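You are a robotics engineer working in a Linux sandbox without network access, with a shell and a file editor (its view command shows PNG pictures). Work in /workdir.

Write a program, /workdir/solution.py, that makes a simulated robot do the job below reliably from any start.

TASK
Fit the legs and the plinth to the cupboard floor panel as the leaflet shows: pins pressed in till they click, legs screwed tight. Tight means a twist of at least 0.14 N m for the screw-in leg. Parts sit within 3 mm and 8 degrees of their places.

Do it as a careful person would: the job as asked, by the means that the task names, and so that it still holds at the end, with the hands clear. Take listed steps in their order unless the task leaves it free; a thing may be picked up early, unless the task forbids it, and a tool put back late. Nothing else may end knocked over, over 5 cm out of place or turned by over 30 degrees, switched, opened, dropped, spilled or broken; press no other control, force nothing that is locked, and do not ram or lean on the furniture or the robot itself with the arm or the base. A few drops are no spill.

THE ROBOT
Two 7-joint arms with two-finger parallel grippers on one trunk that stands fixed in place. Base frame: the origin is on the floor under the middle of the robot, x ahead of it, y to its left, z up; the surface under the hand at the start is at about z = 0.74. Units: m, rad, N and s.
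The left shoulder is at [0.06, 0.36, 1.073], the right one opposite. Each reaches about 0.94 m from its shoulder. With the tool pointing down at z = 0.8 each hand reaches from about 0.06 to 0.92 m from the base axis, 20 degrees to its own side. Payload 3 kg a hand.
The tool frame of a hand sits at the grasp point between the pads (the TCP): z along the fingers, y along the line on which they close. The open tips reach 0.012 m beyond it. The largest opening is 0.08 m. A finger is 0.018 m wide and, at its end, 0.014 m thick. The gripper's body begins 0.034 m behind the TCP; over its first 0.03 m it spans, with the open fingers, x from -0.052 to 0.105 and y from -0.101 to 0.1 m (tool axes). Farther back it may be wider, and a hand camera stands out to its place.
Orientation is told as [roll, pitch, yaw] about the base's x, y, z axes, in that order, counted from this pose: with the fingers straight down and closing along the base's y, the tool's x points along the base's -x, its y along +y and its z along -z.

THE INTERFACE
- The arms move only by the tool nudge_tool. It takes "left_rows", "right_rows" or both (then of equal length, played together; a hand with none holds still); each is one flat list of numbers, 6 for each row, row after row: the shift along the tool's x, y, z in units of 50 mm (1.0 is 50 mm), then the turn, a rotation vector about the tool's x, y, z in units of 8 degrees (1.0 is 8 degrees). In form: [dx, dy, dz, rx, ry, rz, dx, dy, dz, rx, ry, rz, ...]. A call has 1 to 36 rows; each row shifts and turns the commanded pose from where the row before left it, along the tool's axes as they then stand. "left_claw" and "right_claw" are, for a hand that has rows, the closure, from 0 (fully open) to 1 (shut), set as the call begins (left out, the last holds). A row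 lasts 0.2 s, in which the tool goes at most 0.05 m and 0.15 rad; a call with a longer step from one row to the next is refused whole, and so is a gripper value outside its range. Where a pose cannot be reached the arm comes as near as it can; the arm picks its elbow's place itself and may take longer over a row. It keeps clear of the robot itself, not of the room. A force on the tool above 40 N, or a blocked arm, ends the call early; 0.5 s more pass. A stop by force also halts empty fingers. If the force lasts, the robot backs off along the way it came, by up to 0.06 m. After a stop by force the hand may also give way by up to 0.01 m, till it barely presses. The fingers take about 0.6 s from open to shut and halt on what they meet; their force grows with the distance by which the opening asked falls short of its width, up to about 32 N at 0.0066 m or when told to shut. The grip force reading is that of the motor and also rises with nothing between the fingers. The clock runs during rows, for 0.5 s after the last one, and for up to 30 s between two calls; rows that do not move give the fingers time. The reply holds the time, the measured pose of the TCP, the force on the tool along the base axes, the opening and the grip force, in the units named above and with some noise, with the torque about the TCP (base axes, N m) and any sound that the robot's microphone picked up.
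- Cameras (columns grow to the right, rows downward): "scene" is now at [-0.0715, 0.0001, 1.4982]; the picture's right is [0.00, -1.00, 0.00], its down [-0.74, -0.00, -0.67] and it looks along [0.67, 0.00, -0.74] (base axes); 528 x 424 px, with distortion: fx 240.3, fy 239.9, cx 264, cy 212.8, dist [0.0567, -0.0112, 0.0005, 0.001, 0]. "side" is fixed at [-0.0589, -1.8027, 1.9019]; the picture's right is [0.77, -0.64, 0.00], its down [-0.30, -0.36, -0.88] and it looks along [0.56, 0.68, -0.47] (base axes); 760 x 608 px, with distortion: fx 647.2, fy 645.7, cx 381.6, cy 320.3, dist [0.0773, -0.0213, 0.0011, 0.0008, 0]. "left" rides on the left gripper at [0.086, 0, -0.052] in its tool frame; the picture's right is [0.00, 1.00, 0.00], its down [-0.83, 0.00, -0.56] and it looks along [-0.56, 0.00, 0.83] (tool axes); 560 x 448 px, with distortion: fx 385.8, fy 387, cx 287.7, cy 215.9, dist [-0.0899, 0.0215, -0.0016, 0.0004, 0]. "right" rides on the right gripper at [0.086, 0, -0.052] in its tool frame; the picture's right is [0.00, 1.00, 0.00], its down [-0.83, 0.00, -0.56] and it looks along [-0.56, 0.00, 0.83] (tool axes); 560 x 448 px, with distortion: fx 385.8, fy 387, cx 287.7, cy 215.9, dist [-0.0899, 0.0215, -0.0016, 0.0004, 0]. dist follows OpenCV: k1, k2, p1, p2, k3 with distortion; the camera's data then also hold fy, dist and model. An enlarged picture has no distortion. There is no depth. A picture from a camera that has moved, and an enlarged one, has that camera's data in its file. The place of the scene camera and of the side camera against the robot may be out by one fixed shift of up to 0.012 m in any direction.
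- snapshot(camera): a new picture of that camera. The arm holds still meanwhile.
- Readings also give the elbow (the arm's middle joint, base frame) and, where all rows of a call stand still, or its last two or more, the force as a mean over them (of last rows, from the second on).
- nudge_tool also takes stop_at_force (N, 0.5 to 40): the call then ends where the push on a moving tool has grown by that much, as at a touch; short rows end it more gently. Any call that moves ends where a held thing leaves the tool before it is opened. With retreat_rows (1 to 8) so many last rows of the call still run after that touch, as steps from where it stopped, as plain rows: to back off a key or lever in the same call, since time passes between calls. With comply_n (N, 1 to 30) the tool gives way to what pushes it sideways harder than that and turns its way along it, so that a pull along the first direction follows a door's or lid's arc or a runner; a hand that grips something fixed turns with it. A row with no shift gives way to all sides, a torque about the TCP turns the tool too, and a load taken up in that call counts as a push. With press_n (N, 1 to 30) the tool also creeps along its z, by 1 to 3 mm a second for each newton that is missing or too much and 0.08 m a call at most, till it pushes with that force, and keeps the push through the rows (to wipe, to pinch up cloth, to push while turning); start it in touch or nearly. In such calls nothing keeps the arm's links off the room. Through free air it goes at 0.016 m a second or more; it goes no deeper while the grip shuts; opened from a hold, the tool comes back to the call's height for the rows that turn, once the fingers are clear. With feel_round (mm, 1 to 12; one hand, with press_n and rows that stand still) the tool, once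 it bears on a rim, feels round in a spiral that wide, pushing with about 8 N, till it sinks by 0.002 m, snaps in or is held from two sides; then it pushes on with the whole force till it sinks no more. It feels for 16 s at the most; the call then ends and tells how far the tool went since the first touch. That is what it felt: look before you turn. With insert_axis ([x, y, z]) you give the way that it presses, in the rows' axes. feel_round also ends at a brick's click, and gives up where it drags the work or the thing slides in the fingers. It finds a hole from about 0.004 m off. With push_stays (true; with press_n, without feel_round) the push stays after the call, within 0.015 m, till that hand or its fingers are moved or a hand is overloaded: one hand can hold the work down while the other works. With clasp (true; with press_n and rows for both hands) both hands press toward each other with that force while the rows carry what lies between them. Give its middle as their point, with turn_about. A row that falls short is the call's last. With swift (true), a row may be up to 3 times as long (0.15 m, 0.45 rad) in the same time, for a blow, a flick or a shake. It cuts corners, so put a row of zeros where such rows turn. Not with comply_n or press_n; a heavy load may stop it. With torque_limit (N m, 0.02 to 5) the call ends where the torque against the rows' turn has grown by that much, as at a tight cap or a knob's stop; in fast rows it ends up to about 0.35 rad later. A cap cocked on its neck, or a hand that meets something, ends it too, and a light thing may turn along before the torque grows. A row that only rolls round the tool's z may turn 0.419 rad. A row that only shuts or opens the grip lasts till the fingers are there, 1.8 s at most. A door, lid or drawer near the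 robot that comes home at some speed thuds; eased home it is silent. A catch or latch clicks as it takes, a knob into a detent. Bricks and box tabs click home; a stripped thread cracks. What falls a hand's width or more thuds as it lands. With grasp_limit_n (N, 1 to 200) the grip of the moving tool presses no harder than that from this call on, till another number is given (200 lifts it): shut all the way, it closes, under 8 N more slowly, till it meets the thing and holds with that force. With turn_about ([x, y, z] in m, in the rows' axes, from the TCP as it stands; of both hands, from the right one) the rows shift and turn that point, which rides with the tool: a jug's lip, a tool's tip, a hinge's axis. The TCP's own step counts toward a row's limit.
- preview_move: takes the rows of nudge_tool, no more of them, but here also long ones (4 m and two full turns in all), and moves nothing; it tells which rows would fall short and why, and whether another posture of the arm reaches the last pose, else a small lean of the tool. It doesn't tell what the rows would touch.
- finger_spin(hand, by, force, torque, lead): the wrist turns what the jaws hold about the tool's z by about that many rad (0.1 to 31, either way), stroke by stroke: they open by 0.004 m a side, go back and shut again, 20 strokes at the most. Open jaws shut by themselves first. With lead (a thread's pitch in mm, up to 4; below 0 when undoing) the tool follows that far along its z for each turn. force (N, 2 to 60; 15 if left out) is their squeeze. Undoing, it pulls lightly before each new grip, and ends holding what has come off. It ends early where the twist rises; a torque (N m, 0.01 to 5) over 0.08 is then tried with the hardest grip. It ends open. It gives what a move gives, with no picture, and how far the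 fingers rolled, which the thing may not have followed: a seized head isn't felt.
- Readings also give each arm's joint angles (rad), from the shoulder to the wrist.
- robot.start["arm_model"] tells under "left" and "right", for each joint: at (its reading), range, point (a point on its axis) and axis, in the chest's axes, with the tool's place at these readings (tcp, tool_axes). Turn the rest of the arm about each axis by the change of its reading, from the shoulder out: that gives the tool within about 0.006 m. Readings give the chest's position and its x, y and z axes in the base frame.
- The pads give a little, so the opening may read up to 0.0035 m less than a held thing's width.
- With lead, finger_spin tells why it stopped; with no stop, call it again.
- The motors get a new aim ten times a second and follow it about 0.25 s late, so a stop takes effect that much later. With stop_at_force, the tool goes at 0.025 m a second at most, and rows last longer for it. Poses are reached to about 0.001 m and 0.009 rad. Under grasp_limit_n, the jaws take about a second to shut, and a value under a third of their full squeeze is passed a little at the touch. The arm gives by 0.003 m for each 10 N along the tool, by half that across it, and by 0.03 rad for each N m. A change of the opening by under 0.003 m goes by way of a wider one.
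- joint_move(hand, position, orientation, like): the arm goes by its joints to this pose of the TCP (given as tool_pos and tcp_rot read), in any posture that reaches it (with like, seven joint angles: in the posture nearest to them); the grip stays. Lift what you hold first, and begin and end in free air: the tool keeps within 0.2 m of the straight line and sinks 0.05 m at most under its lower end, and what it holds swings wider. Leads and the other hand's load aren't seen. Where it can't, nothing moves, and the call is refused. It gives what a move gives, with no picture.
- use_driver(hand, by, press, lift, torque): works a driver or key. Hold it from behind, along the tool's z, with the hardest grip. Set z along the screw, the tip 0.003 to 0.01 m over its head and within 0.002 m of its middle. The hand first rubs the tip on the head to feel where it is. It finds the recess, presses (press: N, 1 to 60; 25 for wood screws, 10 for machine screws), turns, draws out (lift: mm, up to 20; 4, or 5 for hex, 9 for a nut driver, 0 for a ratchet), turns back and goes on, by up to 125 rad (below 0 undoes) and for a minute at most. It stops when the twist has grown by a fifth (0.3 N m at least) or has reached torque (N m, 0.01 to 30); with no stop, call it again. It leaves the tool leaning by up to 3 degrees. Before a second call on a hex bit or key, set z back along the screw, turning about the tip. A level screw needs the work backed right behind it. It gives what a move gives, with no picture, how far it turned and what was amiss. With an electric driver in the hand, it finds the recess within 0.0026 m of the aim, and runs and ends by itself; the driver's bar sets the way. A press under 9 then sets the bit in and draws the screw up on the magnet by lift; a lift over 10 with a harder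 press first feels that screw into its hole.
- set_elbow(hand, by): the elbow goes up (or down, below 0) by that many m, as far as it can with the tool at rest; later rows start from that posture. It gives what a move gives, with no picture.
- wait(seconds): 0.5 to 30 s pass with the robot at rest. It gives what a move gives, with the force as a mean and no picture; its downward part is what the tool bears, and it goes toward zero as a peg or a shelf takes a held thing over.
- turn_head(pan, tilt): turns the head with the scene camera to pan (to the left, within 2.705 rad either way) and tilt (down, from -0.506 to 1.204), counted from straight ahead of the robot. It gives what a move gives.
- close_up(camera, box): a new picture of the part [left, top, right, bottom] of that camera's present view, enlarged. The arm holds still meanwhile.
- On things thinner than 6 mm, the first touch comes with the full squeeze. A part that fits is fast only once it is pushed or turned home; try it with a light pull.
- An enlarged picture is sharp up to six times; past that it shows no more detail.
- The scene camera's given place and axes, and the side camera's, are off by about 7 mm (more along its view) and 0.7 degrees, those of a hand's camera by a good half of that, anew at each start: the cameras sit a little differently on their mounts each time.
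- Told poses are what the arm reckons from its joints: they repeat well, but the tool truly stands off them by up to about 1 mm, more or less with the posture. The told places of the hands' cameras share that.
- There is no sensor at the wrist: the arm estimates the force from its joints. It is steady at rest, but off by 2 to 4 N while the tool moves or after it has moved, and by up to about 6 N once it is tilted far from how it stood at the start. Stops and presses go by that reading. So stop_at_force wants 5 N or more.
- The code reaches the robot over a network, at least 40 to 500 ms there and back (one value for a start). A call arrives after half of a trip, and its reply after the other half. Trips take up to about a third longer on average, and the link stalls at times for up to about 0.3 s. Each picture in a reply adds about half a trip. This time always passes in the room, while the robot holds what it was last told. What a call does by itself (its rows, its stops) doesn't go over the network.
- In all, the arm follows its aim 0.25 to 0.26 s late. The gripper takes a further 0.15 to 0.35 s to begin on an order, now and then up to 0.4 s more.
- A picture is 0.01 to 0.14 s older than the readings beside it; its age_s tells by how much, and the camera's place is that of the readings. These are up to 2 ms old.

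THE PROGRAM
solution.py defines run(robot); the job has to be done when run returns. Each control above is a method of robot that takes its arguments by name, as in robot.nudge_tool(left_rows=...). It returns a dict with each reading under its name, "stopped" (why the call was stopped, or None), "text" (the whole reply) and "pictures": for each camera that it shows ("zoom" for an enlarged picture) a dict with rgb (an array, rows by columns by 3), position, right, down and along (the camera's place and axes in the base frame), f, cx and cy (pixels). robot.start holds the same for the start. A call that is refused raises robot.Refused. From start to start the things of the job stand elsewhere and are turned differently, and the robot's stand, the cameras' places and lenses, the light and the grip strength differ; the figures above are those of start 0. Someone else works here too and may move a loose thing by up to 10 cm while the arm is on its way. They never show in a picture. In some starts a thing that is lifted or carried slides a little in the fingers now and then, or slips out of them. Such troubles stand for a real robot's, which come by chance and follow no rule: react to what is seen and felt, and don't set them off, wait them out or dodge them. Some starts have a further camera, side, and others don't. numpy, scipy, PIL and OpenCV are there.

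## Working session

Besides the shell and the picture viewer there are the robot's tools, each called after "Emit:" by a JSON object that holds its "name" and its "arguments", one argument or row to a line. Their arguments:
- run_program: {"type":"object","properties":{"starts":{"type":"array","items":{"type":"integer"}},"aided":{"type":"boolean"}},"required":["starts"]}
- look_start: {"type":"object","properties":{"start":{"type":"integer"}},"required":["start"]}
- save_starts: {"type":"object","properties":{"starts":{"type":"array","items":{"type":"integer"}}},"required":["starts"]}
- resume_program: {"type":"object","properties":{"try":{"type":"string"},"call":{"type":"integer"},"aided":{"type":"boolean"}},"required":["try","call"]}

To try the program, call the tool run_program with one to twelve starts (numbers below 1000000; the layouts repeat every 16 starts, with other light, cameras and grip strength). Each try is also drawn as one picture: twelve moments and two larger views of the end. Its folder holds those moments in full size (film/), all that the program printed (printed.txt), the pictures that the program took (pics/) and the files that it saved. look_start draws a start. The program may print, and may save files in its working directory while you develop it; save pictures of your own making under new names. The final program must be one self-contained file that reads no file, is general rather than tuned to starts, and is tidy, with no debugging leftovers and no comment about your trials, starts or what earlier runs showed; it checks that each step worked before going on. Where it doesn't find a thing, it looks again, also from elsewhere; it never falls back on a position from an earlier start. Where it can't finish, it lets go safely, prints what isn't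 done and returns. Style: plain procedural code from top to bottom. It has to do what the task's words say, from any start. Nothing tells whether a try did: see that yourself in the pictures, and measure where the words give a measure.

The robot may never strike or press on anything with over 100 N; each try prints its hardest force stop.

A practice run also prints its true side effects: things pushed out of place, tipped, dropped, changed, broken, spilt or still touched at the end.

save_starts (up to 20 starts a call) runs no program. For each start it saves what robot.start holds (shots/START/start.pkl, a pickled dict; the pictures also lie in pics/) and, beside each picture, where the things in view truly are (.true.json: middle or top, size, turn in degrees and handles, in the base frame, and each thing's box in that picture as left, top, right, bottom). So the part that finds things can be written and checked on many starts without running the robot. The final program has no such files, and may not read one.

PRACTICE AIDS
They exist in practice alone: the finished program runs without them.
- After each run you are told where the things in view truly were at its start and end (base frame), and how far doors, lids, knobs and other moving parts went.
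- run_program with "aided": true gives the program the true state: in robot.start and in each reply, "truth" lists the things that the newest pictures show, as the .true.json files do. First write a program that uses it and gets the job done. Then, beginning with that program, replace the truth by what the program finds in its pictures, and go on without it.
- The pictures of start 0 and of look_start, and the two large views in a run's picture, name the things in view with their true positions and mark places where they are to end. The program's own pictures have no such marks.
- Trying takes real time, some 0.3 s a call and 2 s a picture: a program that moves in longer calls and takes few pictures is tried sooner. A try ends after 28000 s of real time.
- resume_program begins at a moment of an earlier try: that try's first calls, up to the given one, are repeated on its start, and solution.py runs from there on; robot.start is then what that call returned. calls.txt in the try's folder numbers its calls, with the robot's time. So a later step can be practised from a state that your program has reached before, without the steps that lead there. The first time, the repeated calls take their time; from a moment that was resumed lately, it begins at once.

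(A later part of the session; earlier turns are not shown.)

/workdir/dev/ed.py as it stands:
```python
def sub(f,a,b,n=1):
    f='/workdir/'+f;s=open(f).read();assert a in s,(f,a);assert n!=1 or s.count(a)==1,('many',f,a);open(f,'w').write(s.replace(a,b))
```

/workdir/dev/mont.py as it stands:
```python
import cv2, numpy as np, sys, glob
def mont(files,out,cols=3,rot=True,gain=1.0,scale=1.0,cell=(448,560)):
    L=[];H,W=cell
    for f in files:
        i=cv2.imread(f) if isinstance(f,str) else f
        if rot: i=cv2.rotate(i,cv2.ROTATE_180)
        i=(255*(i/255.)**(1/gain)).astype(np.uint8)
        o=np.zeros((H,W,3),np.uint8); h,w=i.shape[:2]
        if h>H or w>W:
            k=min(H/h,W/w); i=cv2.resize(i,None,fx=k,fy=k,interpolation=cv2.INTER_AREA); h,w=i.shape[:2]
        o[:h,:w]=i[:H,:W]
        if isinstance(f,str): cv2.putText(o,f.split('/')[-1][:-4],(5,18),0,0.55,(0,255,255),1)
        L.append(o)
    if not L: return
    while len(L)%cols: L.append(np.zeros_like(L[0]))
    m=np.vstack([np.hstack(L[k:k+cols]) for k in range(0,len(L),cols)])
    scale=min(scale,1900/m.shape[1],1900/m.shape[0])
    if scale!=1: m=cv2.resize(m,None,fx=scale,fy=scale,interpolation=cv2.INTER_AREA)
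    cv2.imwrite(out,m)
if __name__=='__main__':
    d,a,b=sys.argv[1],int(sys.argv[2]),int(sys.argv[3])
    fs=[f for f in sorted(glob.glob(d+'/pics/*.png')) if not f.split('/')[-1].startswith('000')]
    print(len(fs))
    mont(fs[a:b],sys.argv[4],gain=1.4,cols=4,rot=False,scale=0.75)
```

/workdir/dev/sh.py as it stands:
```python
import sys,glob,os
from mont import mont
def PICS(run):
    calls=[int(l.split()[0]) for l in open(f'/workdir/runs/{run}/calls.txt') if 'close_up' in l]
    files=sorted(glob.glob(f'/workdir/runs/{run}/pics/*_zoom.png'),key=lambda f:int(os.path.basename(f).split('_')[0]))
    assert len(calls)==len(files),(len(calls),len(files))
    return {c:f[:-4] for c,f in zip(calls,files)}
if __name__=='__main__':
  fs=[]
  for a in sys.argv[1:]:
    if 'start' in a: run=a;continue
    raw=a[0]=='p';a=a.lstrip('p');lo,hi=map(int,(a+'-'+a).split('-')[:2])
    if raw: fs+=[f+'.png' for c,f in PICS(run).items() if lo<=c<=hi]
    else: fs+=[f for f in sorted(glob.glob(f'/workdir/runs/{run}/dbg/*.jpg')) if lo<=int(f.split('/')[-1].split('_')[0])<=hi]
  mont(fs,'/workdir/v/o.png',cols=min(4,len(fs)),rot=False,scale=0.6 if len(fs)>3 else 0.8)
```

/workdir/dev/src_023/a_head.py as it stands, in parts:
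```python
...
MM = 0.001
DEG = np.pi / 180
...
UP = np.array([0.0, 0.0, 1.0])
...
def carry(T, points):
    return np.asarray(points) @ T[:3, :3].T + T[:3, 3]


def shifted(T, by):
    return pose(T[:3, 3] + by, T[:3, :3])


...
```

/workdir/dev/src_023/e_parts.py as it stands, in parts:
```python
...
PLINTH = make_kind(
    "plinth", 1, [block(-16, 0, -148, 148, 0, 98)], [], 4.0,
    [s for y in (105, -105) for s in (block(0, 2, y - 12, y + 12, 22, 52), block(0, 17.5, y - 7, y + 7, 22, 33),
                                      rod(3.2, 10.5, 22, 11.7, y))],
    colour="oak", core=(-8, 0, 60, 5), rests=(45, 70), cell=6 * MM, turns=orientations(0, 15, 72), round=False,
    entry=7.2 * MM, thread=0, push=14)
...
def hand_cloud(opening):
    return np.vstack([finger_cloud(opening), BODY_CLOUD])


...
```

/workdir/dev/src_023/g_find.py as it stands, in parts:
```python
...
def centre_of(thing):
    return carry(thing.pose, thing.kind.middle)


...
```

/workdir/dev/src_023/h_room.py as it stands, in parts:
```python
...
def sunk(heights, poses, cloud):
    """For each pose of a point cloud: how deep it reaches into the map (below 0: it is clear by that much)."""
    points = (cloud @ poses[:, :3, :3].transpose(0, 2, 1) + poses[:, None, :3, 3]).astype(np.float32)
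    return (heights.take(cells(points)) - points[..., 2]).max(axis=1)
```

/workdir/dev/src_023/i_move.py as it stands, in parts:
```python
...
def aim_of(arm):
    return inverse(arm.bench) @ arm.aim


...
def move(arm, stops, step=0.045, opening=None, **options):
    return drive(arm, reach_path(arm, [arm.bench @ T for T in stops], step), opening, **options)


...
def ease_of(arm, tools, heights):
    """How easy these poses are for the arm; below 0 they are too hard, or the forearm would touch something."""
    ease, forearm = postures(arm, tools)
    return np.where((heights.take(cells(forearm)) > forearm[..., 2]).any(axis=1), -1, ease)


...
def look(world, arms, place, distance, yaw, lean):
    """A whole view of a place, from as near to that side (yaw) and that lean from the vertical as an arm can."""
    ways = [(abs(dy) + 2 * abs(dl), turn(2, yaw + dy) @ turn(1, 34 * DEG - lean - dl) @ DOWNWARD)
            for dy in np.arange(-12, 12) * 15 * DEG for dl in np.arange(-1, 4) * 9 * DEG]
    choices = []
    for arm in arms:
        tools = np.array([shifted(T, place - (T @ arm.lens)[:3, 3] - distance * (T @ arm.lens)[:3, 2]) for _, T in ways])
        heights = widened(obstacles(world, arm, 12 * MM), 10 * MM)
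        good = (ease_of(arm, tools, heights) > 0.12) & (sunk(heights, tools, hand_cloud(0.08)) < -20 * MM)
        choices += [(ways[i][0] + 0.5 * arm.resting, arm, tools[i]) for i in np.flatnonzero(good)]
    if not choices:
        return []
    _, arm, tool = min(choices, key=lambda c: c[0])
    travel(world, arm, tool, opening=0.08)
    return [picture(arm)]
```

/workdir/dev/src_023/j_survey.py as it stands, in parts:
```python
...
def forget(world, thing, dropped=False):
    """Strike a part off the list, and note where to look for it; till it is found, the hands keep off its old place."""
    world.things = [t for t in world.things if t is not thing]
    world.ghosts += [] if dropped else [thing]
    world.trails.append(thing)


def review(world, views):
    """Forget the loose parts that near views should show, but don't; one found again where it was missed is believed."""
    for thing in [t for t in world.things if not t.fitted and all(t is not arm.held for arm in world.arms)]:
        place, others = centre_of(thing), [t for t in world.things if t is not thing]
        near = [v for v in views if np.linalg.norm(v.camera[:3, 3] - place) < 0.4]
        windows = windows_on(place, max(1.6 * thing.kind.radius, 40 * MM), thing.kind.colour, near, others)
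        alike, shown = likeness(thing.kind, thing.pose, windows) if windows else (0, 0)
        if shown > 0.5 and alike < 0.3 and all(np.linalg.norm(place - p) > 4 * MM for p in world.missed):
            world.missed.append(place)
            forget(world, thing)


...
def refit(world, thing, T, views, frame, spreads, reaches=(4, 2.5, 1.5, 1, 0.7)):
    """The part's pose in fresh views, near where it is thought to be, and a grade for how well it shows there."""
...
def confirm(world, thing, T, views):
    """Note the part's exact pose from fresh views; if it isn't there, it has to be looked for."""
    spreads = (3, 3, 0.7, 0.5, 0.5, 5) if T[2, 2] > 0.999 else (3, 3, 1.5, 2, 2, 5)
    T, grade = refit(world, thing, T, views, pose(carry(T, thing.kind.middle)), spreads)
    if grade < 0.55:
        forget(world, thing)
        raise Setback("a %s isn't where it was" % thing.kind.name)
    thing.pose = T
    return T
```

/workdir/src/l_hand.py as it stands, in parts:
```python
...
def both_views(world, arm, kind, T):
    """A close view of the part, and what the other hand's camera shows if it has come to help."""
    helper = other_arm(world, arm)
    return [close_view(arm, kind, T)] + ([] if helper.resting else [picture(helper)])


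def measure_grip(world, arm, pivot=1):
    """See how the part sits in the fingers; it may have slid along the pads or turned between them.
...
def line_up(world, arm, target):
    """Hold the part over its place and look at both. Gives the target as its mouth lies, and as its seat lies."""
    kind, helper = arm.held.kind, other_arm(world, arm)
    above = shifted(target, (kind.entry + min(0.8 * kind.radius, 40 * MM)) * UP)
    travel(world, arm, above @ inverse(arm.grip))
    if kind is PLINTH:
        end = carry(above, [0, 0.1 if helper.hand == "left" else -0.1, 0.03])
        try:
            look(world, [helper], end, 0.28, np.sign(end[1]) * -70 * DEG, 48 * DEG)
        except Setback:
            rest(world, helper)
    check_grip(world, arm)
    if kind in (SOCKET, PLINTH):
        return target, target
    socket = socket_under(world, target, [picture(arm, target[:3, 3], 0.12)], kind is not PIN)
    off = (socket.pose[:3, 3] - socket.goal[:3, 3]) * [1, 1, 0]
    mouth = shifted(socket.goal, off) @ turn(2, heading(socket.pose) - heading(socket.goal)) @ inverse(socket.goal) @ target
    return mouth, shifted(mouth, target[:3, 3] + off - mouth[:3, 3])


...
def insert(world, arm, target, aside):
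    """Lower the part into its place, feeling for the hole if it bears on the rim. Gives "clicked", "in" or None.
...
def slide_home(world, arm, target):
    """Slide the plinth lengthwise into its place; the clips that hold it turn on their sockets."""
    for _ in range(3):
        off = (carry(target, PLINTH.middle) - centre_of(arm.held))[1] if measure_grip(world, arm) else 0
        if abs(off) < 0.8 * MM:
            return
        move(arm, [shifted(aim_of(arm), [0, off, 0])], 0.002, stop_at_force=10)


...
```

```bash
cd /workdir/dev; python sh.py 024_start17 310-312 p310-312 p318-324; ls ../runs/024_start17/dbg/*.pkl | grep refit; sed -n 1,57p ../src/g_find.py; sed -n 138,265p ../src/g_find.py
```

```text
../runs/024_start17/dbg/310_refit.pkl
../runs/024_start17/dbg/312_refit.pkl
../runs/024_start17/dbg/508_refit.pkl
../runs/024_start17/dbg/533_refit.pkl
../runs/024_start17/dbg/550_refit.pkl
../runs/024_start17/dbg/557_refit.pkl
../runs/024_start17/dbg/582_refit.pkl
../runs/024_start17/dbg/612_refit.pkl
../runs/024_start17/dbg/695_refit.pkl
../runs/024_start17/dbg/699_refit.pkl
# ---------------------------------------------------------------- finding parts by their colour and outline

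WINDOW = 96
COMPASS = np.array([[np.cos(a), np.sin(a)] for a in spread(0, 2 * np.pi, np.pi / 10)], np.float32)


def colour_mask(tones, colour):
    """Where a picture, scaled so that the panel's white is 1, has that colour."""
    value = tones.mean(axis=2)
    r, g, b = (tones / (value[..., None] + 0.04)).transpose(2, 0, 1)
    plain = (g - (r + b) / 2 < 0.08) & (r - b < 0.16 + 0.6 * np.maximum(0.5 - value, 0)) | (value < 0.09)
    mask = {"dark": plain & (value < 0.55), "grey": plain & (value < 0.8), "orange": r - g > 0.47,
            "oak": (r - g > 0.1) & (r - b > 0.25) & (g - b < 1.43 * (r - g)),
            "green": (g - (r + b) / 2 > 0.08) & (r - g < -0.05)}[colour]
    return cv2.medianBlur(mask.astype(np.uint8), 3)


def window_mask(view, grid, colour):
    """The colour's mask at a grid of pixels; against the white panel, a part is told from its shadow anew."""
    tones = sample(view.tones, grid) / view.arm.white
    mask, value = colour_mask(tones, colour), tones.mean(axis=2)
    panel = ranges([(Record(solids=PANEL.solids, cuts=[]), np.eye(4))], view, grid[1::3, 1::3])
    panel = cv2.resize(panel, mask.shape[::-1], interpolation=cv2.INTER_NEAREST) < 9
    if colour == "dark" and panel.mean() > 0.2:
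        shade = np.clip(200 * np.sqrt(value), 0, 255).astype(np.uint8)
        mask[panel & (shade > max(cv2.threshold(shade[panel], 0, 1, cv2.THRESH_OTSU)[0], 105))] = 0
    if colour == "grey" and panel.mean() > 0.1:
        warmth = cv2.blur((tones[..., 0] - tones[..., 2]) / (value + 0.04), (3, 3))
        mask[panel & (warmth > np.median(warmth[panel]) - 0.035) & (value > 0.3)] = 0
    return mask


def pixel_grid(columns, rows):
    return np.stack(np.meshgrid(np.arange(columns), np.arange(rows)), -1)


def signed_gap(mask):
    """Each pixel's distance from the mask's border; below 0 inside."""
    gap = cv2.distanceTransform(1 - mask, cv2.DIST_L2, 3) - cv2.distanceTransform(mask, cv2.DIST_L2, 3)
    return np.clip(gap - 0.5 * np.sign(gap), -200, 200)


def ranges(scene, view, uv):
    """How deep in the view the rays through these pixels first meet one of the shapes."""
    rays = np.c_[(uv.reshape(-1, 2) - view.centre) / view.f, np.ones(uv.size // 2)]
    depth = np.full(len(rays), 9.0)
    for shape, T in scene:
        eye = inverse(T) @ view.camera
        start, ways = eye[None, :3, 3], rays @ eye[:3, :3].T
        cuts = [ray_span(c, start, ways) for c in shape.cuts]
        for s in shape.solids:
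            enter, leave = ray_span(s, start, ways)
            through = leave - enter - sum(np.maximum(np.minimum(leave, b) - np.maximum(enter, a), 0) for a, b in cuts)
            depth = np.where((through > 0.2 * MM) & (enter > 0), np.minimum(depth, enter), depth)
    return depth.reshape(uv.shape[:-1])


def mismatch(kind, A, B):
    """The distance and the angle between two poses of a part, leaving out a round part's turn about its axis."""
    return np.linalg.norm(A[:3, 3] - B[:3, 3]), angle_between(A[:3, 2], B[:3, 2]) if kind.round else pose_gap(A, B)[1]


def likeness(kind, T, windows):
    """By how much the part's colour fills its outline more than the rim round it, and how much of it is shown."""
    inside, around, whole = [], [], 0
    for w in windows:
        own, gap, depth = ranges([(kind.body, T)], w.view, w.grid), w.maps[1::3, 1::3, 0], w.maps[1::3, 1::3, 3]
        covered = own < 9
        rim = ndimage.binary_dilation(covered, iterations=2) & ~covered
        inside.append(gap[covered & (own < depth + 2 * MM)] < 1)
        around.append(gap[rim & (depth > 0)] < -1)
        whole += covered.sum()
    inside, around = np.concatenate(inside), np.concatenate(around)
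    return inside.sum() / (len(inside) + 1) - 1.5 * around.sum() / (len(around) + 1), len(inside) / (whole + 1)


def lug_darkness(T, views):
    """From -1 to 1: how dark the views are where the plinth's lugs would show."""
    votes = [0.0]
    for view in views:
        lugs = np.array([[10, y, 33] for y in (105, -105)]) * MM
        uv = project(view, carry(T, lugs))
        nearest = ranges([(PLINTH.body, T), (view.fingers, view.tool)], view, uv)
        shown = in_frame(view, uv) & (nearest > carry(inverse(view.camera) @ T, lugs)[:, 2])
        patches = sample(view.tones, np.tile(uv, (3, 1, 1)).repeat(3, axis=1)) / view.arm.white
        votes += list(2.0 * colour_mask(patches, "dark")[1, 1::3][shown] - 1)
    return np.mean(votes)


def sighting(kind, T, windows, things, rock):
    """A part as the windows show it near that pose: fitted to the edges, with a grade (1 at best)."""
    screens = screens_near(things, carry(T, kind.middle), kind.radius) + [(JIG, np.eye(4))]
    T, edges = fit_pose(kind, T, [w.view for w in windows], (2.5, 1.5, 1, 0.7), screens)
    outline = float(outline_match(*outline_terms(kind, T[None], windows)[:2])[0])
    alike, shown = likeness(kind, T, windows)
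    grade = 0.3 * outline + 0.3 * edges + 0.4 * alike * min(shown / 0.2, 1) - buried(kind, T[None], rock)[0]
    grade += 0.03 * (T[2, 2] > 0.995) + (0.1 * lug_darkness(T, [w.view for w in windows]) if kind is PLINTH else 0)
    return Record(kind=kind, pose=T, grade=grade, fitted=False, moves=0)


def best_sighting(kind, cores, views, things, rock, hints=()):
    """The best of all poses that have the part's core at one of these places, and of the hinted ones."""
    pick, core, best = np.random.default_rng(0), np.array(kind.core[:3]) * MM, []
    for _ in range(3):
        middle = np.mean(cores, axis=0)
        windows = windows_on(middle, max(1.6 * kind.radius, 40 * MM), kind.colour, views, things)
        if not windows:
            break
        if kind is PLINTH and len(cores) > 2:
            along = np.linalg.svd(cores[:, :2] - middle[:2], full_matrices=False)[2][0]
            hints = [pose(middle) @ turn(2, np.arctan2(along[0], -along[1])) @ pose(-core)]
        starts = [[pose(pick.choice(cores) - R @ core, R) for R in kind.turns], hints,
                  [pose(middle - R @ core, R) for R in kind.turns if R[2, 2] > 0.99]]
        poses = [T for some in starts if len(some) for T in fit_outlines(kind, np.array(some), windows, rock)]
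        poses += [shifted(upright(T), carry(T, core) - carry(upright(T), core)) for T in poses if 0.5 < T[2, 2] < 0.998]
        if kind is PLINTH:
            poses += [T @ pose([-16 * MM, 0, 0]) @ turn(2, np.pi) for T in poses]
        poses = [T for k, T in enumerate(poses)
                 if not any(np.all(np.less(mismatch(kind, T, S), (1 * MM, 0.04))) for S in poses[:k])] + list(hints)
        before = best
        best = sorted((sighting(kind, T, windows, things, rock) for T in poses), key=lambda t: -t.grade)[:1]
        if not best or not 0.3 < best[0].grade < (1 if kind is PLINTH else 0.75) or (before and best[0].grade < before[0].grade + 0.02):
            break
        cores, hints = [carry(best[0].pose, core)], [best[0].pose]
    return best


def core_places(kinds, views, things, floor, area):
    """Places in the area where all views allow a ball of the kinds' colour as big as a core; the likeliest first."""
    cell, colour, ball = kinds[0].cell, kinds[0].colour, kinds[0].core[3] * MM
    ticks = [np.arange(a, b, cell, dtype=np.float32) for a, b in zip(area.lo, area.hi)]
    points = np.stack(np.meshgrid(*ticks, indexing="ij"), -1).reshape(-1, 3)
    above = points[:, 2] - floor.take(cells(points))
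    alive = np.flatnonzero((above > kinds[0].rests[0] * MM) & (above < kinds[0].rests[1] * MM))
    doubt, votes = np.full(len(points), 9.0), np.full(len(points), 0.3)
    doubt[alive] = 0.25
    for view in views:
        mask = window_mask(view, pixel_grid(*view.rgb.shape[1::-1]), colour)
        gap = signed_gap(cv2.morphologyEx(mask, cv2.MORPH_CLOSE, np.ones((5, 5))))
        coarse = np.stack(np.meshgrid(*[np.arange(2, n + 4, 4) for n in gap.shape[::-1]]), -1)
        solid = np.minimum(ndimage.minimum_filter(ranges([(view.fingers, view.tool)], view, coarse), 5),
                           ranges([(JIG, np.eye(4))] + [(t.kind, t.pose) for t in things], view, coarse))
        q = carry(inverse(view.camera).astype(np.float32), points[alive])
        uv = to_pixels(view, q)
        inside = in_frame(view, uv)
        (u, v), depth = (uv[inside] + 0.5).astype(int).T, q[inside, 2]
        clear = depth < solid[v // 4, u // 4]
        shown = alive[inside][clear]
        doubt[shown] += np.clip((gap[v, u] * depth / view.f + ball) / (1.5 * cell), 0, 1)[clear]
        votes[shown] += 1
        alive = alive[doubt[alive] < 3]
    doubt = np.where(doubt < 3, doubt / votes, 1).reshape([len(t) for t in ticks])
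    crowded = ndimage.uniform_filter((doubt < 0.3) * 1.0, int(3 * kinds[0].radius / cell))
    rank = (ndimage.uniform_filter(doubt, 3) + 3 * crowded).ravel()
    chosen = np.flatnonzero(doubt < 0.3)
    return points[chosen[np.argsort(rank[chosen])]].astype(float)


def find_parts(world, kinds, views, area=WORK_AREA):
    """Parts of these kinds (all of one colour) that the views show in the area and that are not known yet."""
    things, found = world.things, []
    wanted = {k.name: k.count - sum(t.kind is k for t in things) for k in kinds}
    floor = np.minimum(heights_with(world, things), np.where(world.ground > 10 * MM, -1, 35 * MM))
    places = core_places(kinds, views, things, floor, area)
    for t in things:
        places = places[shape_gap(t.kind.body, carry(inverse(t.pose), places)) > 2 * MM]
    support, rock = widened(floor, 12 * MM), bedrock(things)
    for _ in range(30):
        if not len(places) or all(sum(t.kind is k and t.grade > 0.6 for t in found) >= wanted[k.name] for k in kinds):
            break
        spent = np.linalg.norm(places - places[0], axis=1) < 0.6 * kinds[0].radius
        cores = places[spent]
        for _ in range(4 if kinds[0] is PLINTH else 0):
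            cores = places[np.linalg.norm(places - cores.mean(axis=0), axis=1) < PLINTH.radius]
        seen = [t for k in kinds for t in best_sighting(k, cores, views, things + found, rock)]
        best = max((t for t in seen if sunk(support, t.pose[None], t.kind.corners)[0] > -8 * MM),
                   key=lambda t: t.grade, default=None)
        if best and best.grade > (0.6 if best.kind is PLINTH else 0.45):
            found.append(best)
            spent |= shape_gap(best.kind, carry(inverse(best.pose), places)) < 12 * MM
        places = places[~spent]
    found.sort(key=lambda t: -t.grade)
    return found
```

View /workdir/v/o.png

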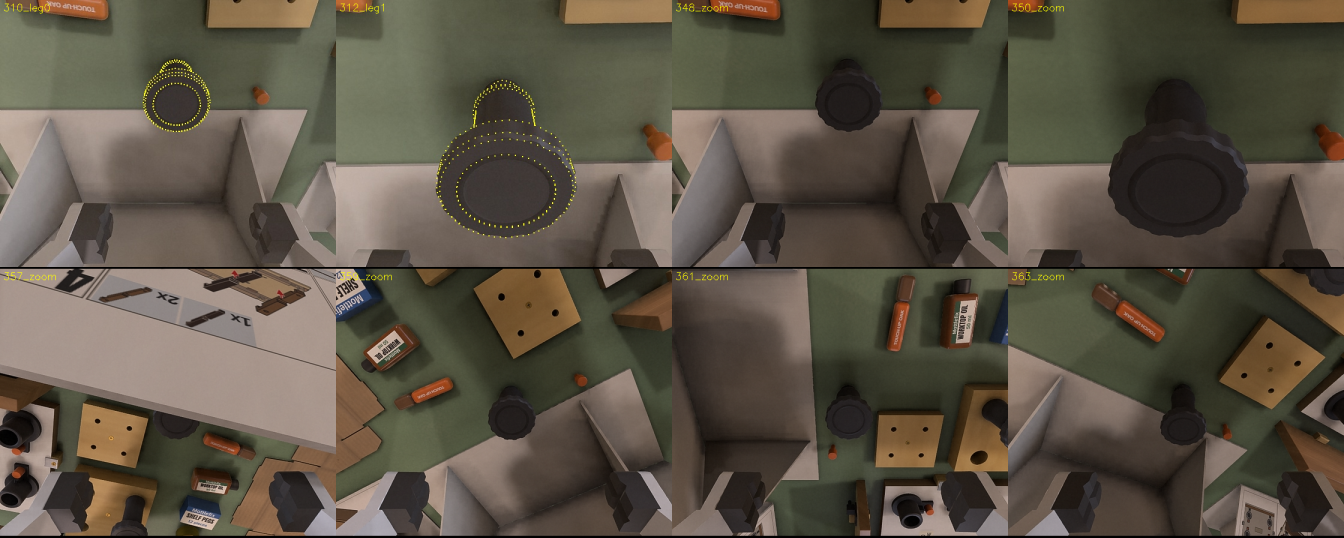

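```bash
cd /workdir; for f in runs/01[5-9]*/log.txt runs/02*/log.txt; do grep -B3 "SETBACK.*isn't where" $f | grep refit | tail -n +1 | sed "s|^|$(basename $(dirname $f)) |" | cut -c1-150; done; python - <<'E'
import glob,re,collections,numpy as np
G=collections.defaultdict(list)
for f in glob.glob('/workdir/runs/02[0134]*/log.txt'):
    n=0
    for l in open(f):
        if l.startswith('ROUTE'): n=2
        elif l.startswith(('SETBACK')): n=0
        elif 'refit' in l and n: n-=1; G[l.split()[1]].append(float(l.split()[3]))
for k,v in G.items(): print(k,len(v),np.sort(v)[:14])
E
```

```text
017_start16   refit socket grade 0.55 (-65.6,27.9,12.3 t0.1 y-59.9) moved [-0.9 -0.2  0.3 -0.  -0.   0.1]
017_start16   refit socket grade 0.44 (-61.9,-105.5,0.7 t0.2 y-0.7) moved [-0.4 -0.6  0.8 -0.1 -0.2 -0.7]
017_start16   refit socket grade 0.52 (-65.7,27.9,11.7 t0.2 y-60.1) moved [-0.2 -0.1  0.3 -0.2 -0.1  0. ]
017_start16   refit socket grade 0.51 (-65.5,28.0,11.5 t0.2 y-60.2) moved [ 0.   0.2  0.3 -0.2 -0.1  0. ]
017_start16   refit socket grade 0.53 (-65.5,28.1,11.7 t0.2 y-60.1) moved [ 0.1  0.2  0.3 -0.2 -0.1  0.1]
017_start16   refit socket grade 0.50 (-65.7,28.2,11.5 t0.2 y-48.2) moved [-0.1  0.3  0.1 -0.2 -0.1  1.1]
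017_start16   refit socket grade 0.52 (-65.3,27.9,11.8 t0.2 y-60.1) moved [ 0.  -0.2  0.1 -0.2 -0.1  0.2]
017_start16   refit socket grade 0.48 (-65.4,28.3,11.4 t0.2 y-48.2) moved [ 0.2  0.4 -0.  -0.2 -0.1  1.1]
017_start24   refit pin grade 0.54 (-166.0,-84.3,-1.5 t0.0 y-0.0) moved [-0.  -0.2 -0.  -0.   0.  -0. ]
017_start24   refit pin grade 0.55 (-167.0,-83.9,-1.3 t5.0 y153.0) moved [-0.2 -0.4 -0.  -0.2 -0.1  0.1]
017_start24   refit clip grade 0.44 (92.5,316.1,-17.3 t0.1 y111.3) moved [ 0.  -0.   0.  -0.  -0.1 -0. ]
017_start24   refit leg grade 0.07 (61.1,-106.0,32.9 t0.5 y160.0) moved [-0.6 -1.  -0.1 -0.1 -0.5  0. ]
017_start24   refit leg grade 0.11 (62.1,-105.3,32.7 t0.9 y100.1) moved [ 0.3 -0.1 -0.3 -0.5 -0.8  0.1]
017_start24   refit leg grade 0.11 (61.1,-103.6,32.6 t0.6 y-170.0) moved [-0.6  1.3 -0.4  0.4 -0.5  0. ]
017_start24   refit leg grade 0.09 (61.0,-106.4,32.8 t0.2 y-160.8) moved [-0.5 -1.3 -0.2 -0.2 -0.1 -0.8]
019_start16   refit socket grade 0.24 (69.7,197.1,-5.2 t6.4 y123.6) moved [-0.  -0.   0.1 -0.  -0.2  0.3]
019_start16   refit plinth grade 0.45 (-60.2,259.7,-1.2 t0.0 y119.9) moved [-0.5  0.3  0.   0.   0.  -0.1]
019_start16   refit clip grade 0.41 (-61.6,104.6,5.5 t0.1 y0.3) moved [-0.1 -0.5  1.1  0.1  0.1  0.3]
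019_start16   refit clip grade 0.35 (-59.2,30.7,1.1 t0.3 y89.8) moved [ 0.8 -1.   0.2  0.3 -0.1 -0.2]
019_start17   refit plinth grade 0.16 (-59.7,259.3,-1.3 t0.0 y120.0) moved [-0.1 -0.  -0.1  0.   0.  -0. ]
019_start17   refit clip grade 0.50 (-60.2,-105.2,5.4 t0.1 y-3.3) moved [ 1.3  0.5  1.   0.1  0.1 -3.3]
019_start20   refit plinth grade 0.24 (-59.1,261.6,-1.4 t0.2 y119.9) moved [ 0.5  2.1 -0.2  0.2 -0.  -0.1]
019_start20   refit clip grade 0.28 (-61.4,-105.5,5.2 t0.1 y0.3) moved [ 0.1 -0.6  0.8 -0.1 -0.   0.3]
019_start21   refit clip grade 0.28 (-61.8,-104.8,5.3 t0.3 y-1.1) moved [-0.3  0.4  0.9 -0.2 -0.1 -1.1]
019_start21   refit clip grade 0.18 (40.4,-110.3,-1.7 t3.9 y139.3) moved [ 2.8 -0.3 -0.8 -0.3 -0.6  1.4]
019_start22   refit plinth grade 0.17 (-39.6,240.2,-1.4 t0.2 y-90.0) moved [ 0.4 -0.3 -0.2 -0.2  0.   0. ]
019_start23   refit plinth grade 0.45 (-58.2,258.4,-1.7 t0.1 y122.6) moved [ 1.3 -1.  -0.5 -0.  -0.   2.6]
019_start23   refit clip grade 0.27 (-61.8,104.2,5.6 t0.1 y-0.4) moved [-0.3 -0.7  1.2 -0.1  0.  -0.4]
020_start23   refit clip grade 0.54 (-66.1,-108.9,0.8 t0.2 y1.5) moved [ 0.4 -0.5 -1.9 -0.1 -0.2  2.3]
021_start25   refit leg grade 0.30 (60.3,322.6,4.9 t0.1 y-90.0) moved [0.3 2.5 0.6 0.1 0.  0. ]
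021_start27   refit plinth grade 0.14 (186.9,98.2,-17.8 t0.1 y178.8) moved [ 0.4 -1.7 -0.1 -0.1  0.  -0.2]
021_start30   refit leg grade 0.26 (140.8,-221.1,5.5 t0.6 y0.1) moved [-0.2 -0.1 -0.1 -0.1  0.3  0.1]
021_start30   refit plinth grade 0.06 (-58.0,261.2,-0.9 t0.1 y120.3) moved [ 0.8  1.5  0.1  0.1 -0.1  0.2]
023_start27   refit clip grade 0.40 (99.3,183.7,-16.7 t0.1 y-143.8) moved [ 0.1  0.   0.3 -0.1 -0.  -0. ]
024_start17   refit leg grade 0.52 (170.2,-320.9,4.5 t0.3 y-2.8) moved [-0.4  0.   0.4  0.1  0.2 -1.5]
socket 252 [0.68 0.69 0.69 0.7  0.7  0.71 0.72 0.73 0.73 0.73 0.75 0.75 0.76 0.76]
pin 286 [0.72 0.76 0.8  0.86 0.86 0.86 0.86 0.87 0.88 0.88 0.88 0.88 0.88 0.88]
leg 276 [0.26 0.52 0.58 0.59 0.59 0.62 0.62 0.62 0.63 0.63 0.64 0.65 0.65 0.65]
plinth 112 [0.06 0.14 0.8  0.8  0.82 0.82 0.83 0.83 0.83 0.83 0.83 0.84 0.84 0.85]
clip 146 [0.4  0.54 0.55 0.59 0.6  0.63 0.63 0.64 0.64 0.64 0.67 0.68 0.69 0.72]
```

```bash
cd /workdir; for r in 023_start27 021_start25 021_start30 020_start23; do echo == $r; grep -A40 -m2 "SETBACK.*isn't where" runs/$r/log.txt | grep -E "SETBACK|STOCK" | cut -c1-150; grep FORGET runs/$r/log.txt; done; cd dev;  python sh.py 023_start27 295-297 p295-297
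```

```text
== 023_start27
SETBACK a clip isn't where it was
STOCK True cl(159.0,244.5,-17.2 t0.4 y-147.3)0.92
FORGET clip (99.2,183.7,-17.1 t0.0 y-143.8)
== 021_start25
SETBACK a leg isn't where it was
STOCK True le(57.3,331.4,4.5 t0.3 y64.2)0.67
FORGET leg (59.7,320.0,6.5 t0.5 y-89.9)
FORGET leg (-131.5,-217.9,9.4 t0.1 y-0.5)
FORGET clip (108.6,235.9,-17.0 t0.1 y151.4)
== 021_start30
SETBACK a leg isn't where it was
STOCK True le(178.3,-298.7,-0.0 t79.8 y28.3)0.81
SETBACK a plinth isn't where it was
STOCK False 
STOCK False 
FORGET leg (141.2,-221.0,5.6 t0.2 y-0.1)
FORGET plinth (-59.0,259.7,-1.0 t0.1 y120.0)
== 020_start23
SETBACK a clip isn't where it was
STOCK True cl(-61.2,-108.0,3.7 t8.2 y-4.9)0.66
SETBACK the right hand got no hold of a clip
STOCK True cl(-60.1,-105.9,5.4 t0.4 y0.2)0.76
FORGET clip (-66.5,-108.8,2.7 t0.0 y-0.8)
FORGET clip (-62.0,-109.4,1.4 t11.7 y-8.3)
```

View /workdir/v/o.png

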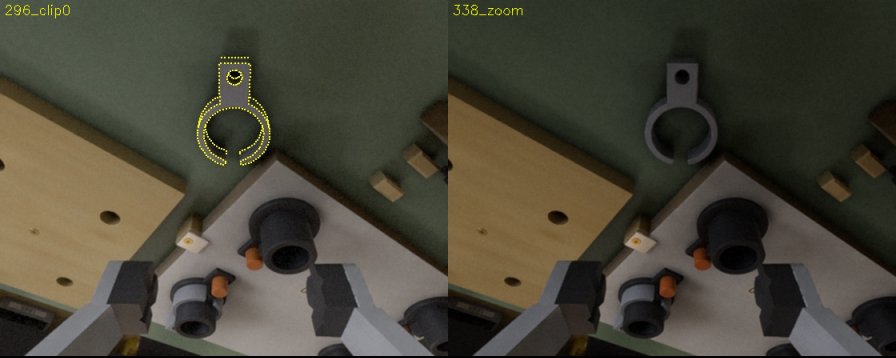

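```bash
cd /workdir; cat > /tmp/e4.py <<'E'
import sys,re; sys.path.insert(0,'/workdir/dev')
from ed import sub
f='src/l_hand.py'
sub(f,'''        off = (carry(target, PLINTH.middle) - centre_of(arm.held))[1] if measure_grip(world, arm) else 0
        if abs(off) < 0.8 * MM:
            return
        move(arm, [shifted(aim_of(arm), [0, off, 0])], 0.002, stop_at_force=10)
''','''        T, grade = refit(world, arm.held, target, both_views(world, arm, PLINTH, target), target, (1.5, 4, 0.4, 0.2, 0.3, 1))
        off = target[1, 3] - T[1, 3]
        if grade < 0.5 or abs(off) < 0.7 * MM:
            return
        move(arm, [shifted(aim_of(arm), [0, off, 0])] * 2, 0.002, stop_at_force=10)
''')
sub(f,'''        end = carry(above, [0, 0.1 if helper.hand == "left" else -0.1, 0.03])
        try:
            look(world, [helper], end, 0.28, np.sign(end[1]) * -70 * DEG, 48 * DEG)
''','''        side = 1 if helper.hand == "left" else -1
        try:
            look(world, [helper], carry(above, [0, 0.13 * side, 0.02]), 0.28, -135 * DEG * side, 43 * DEG)
''')
f='src/i_move.py'
sub(f,'''        good = (ease_of(arm, tools, heights) > 0.12) & (sunk(heights, tools, hand_cloud(0.08)) < -20 * MM)
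''','''        sight = carry(arm.lens, np.linspace(0, 0.55 * distance, 12)[:, None] * UP)
        good = (ease_of(arm, tools, heights) > 0.12) & (sunk(heights, tools, np.vstack([hand_cloud(0.08), sight])) < -20 * MM)
''')
f='src/j_survey.py'
sub(f,'''def review(world, views):
    """Forget the loose parts that near views should show, but don't; one found again where it was missed is believed."""
''','''def believed(world, thing):
    """Whether the part has been missed at its place before and was found there all the same: it just shows badly."""
    return any(np.linalg.norm(centre_of(thing) - place) < 4 * MM for place in world.missed)


def review(world, views):
    """Forget the loose parts that near views should show, but don't."""
''')
sub(f,'''alike < 0.3 and all(np.linalg.norm(place - p) > 4 * MM for p in world.missed):''','''alike < 0.3 and not believed(world, thing):''')
sub(f,'''    if grade < 0.55:
        forget(world, thing)''','''    if grade < (0.4 if believed(world, thing) else 0.5):
        world.missed.append(centre_of(thing))
        forget(world, thing)''')
E
python /tmp/e4.py; ./build.sh
```

```text
2108 solution.py
```

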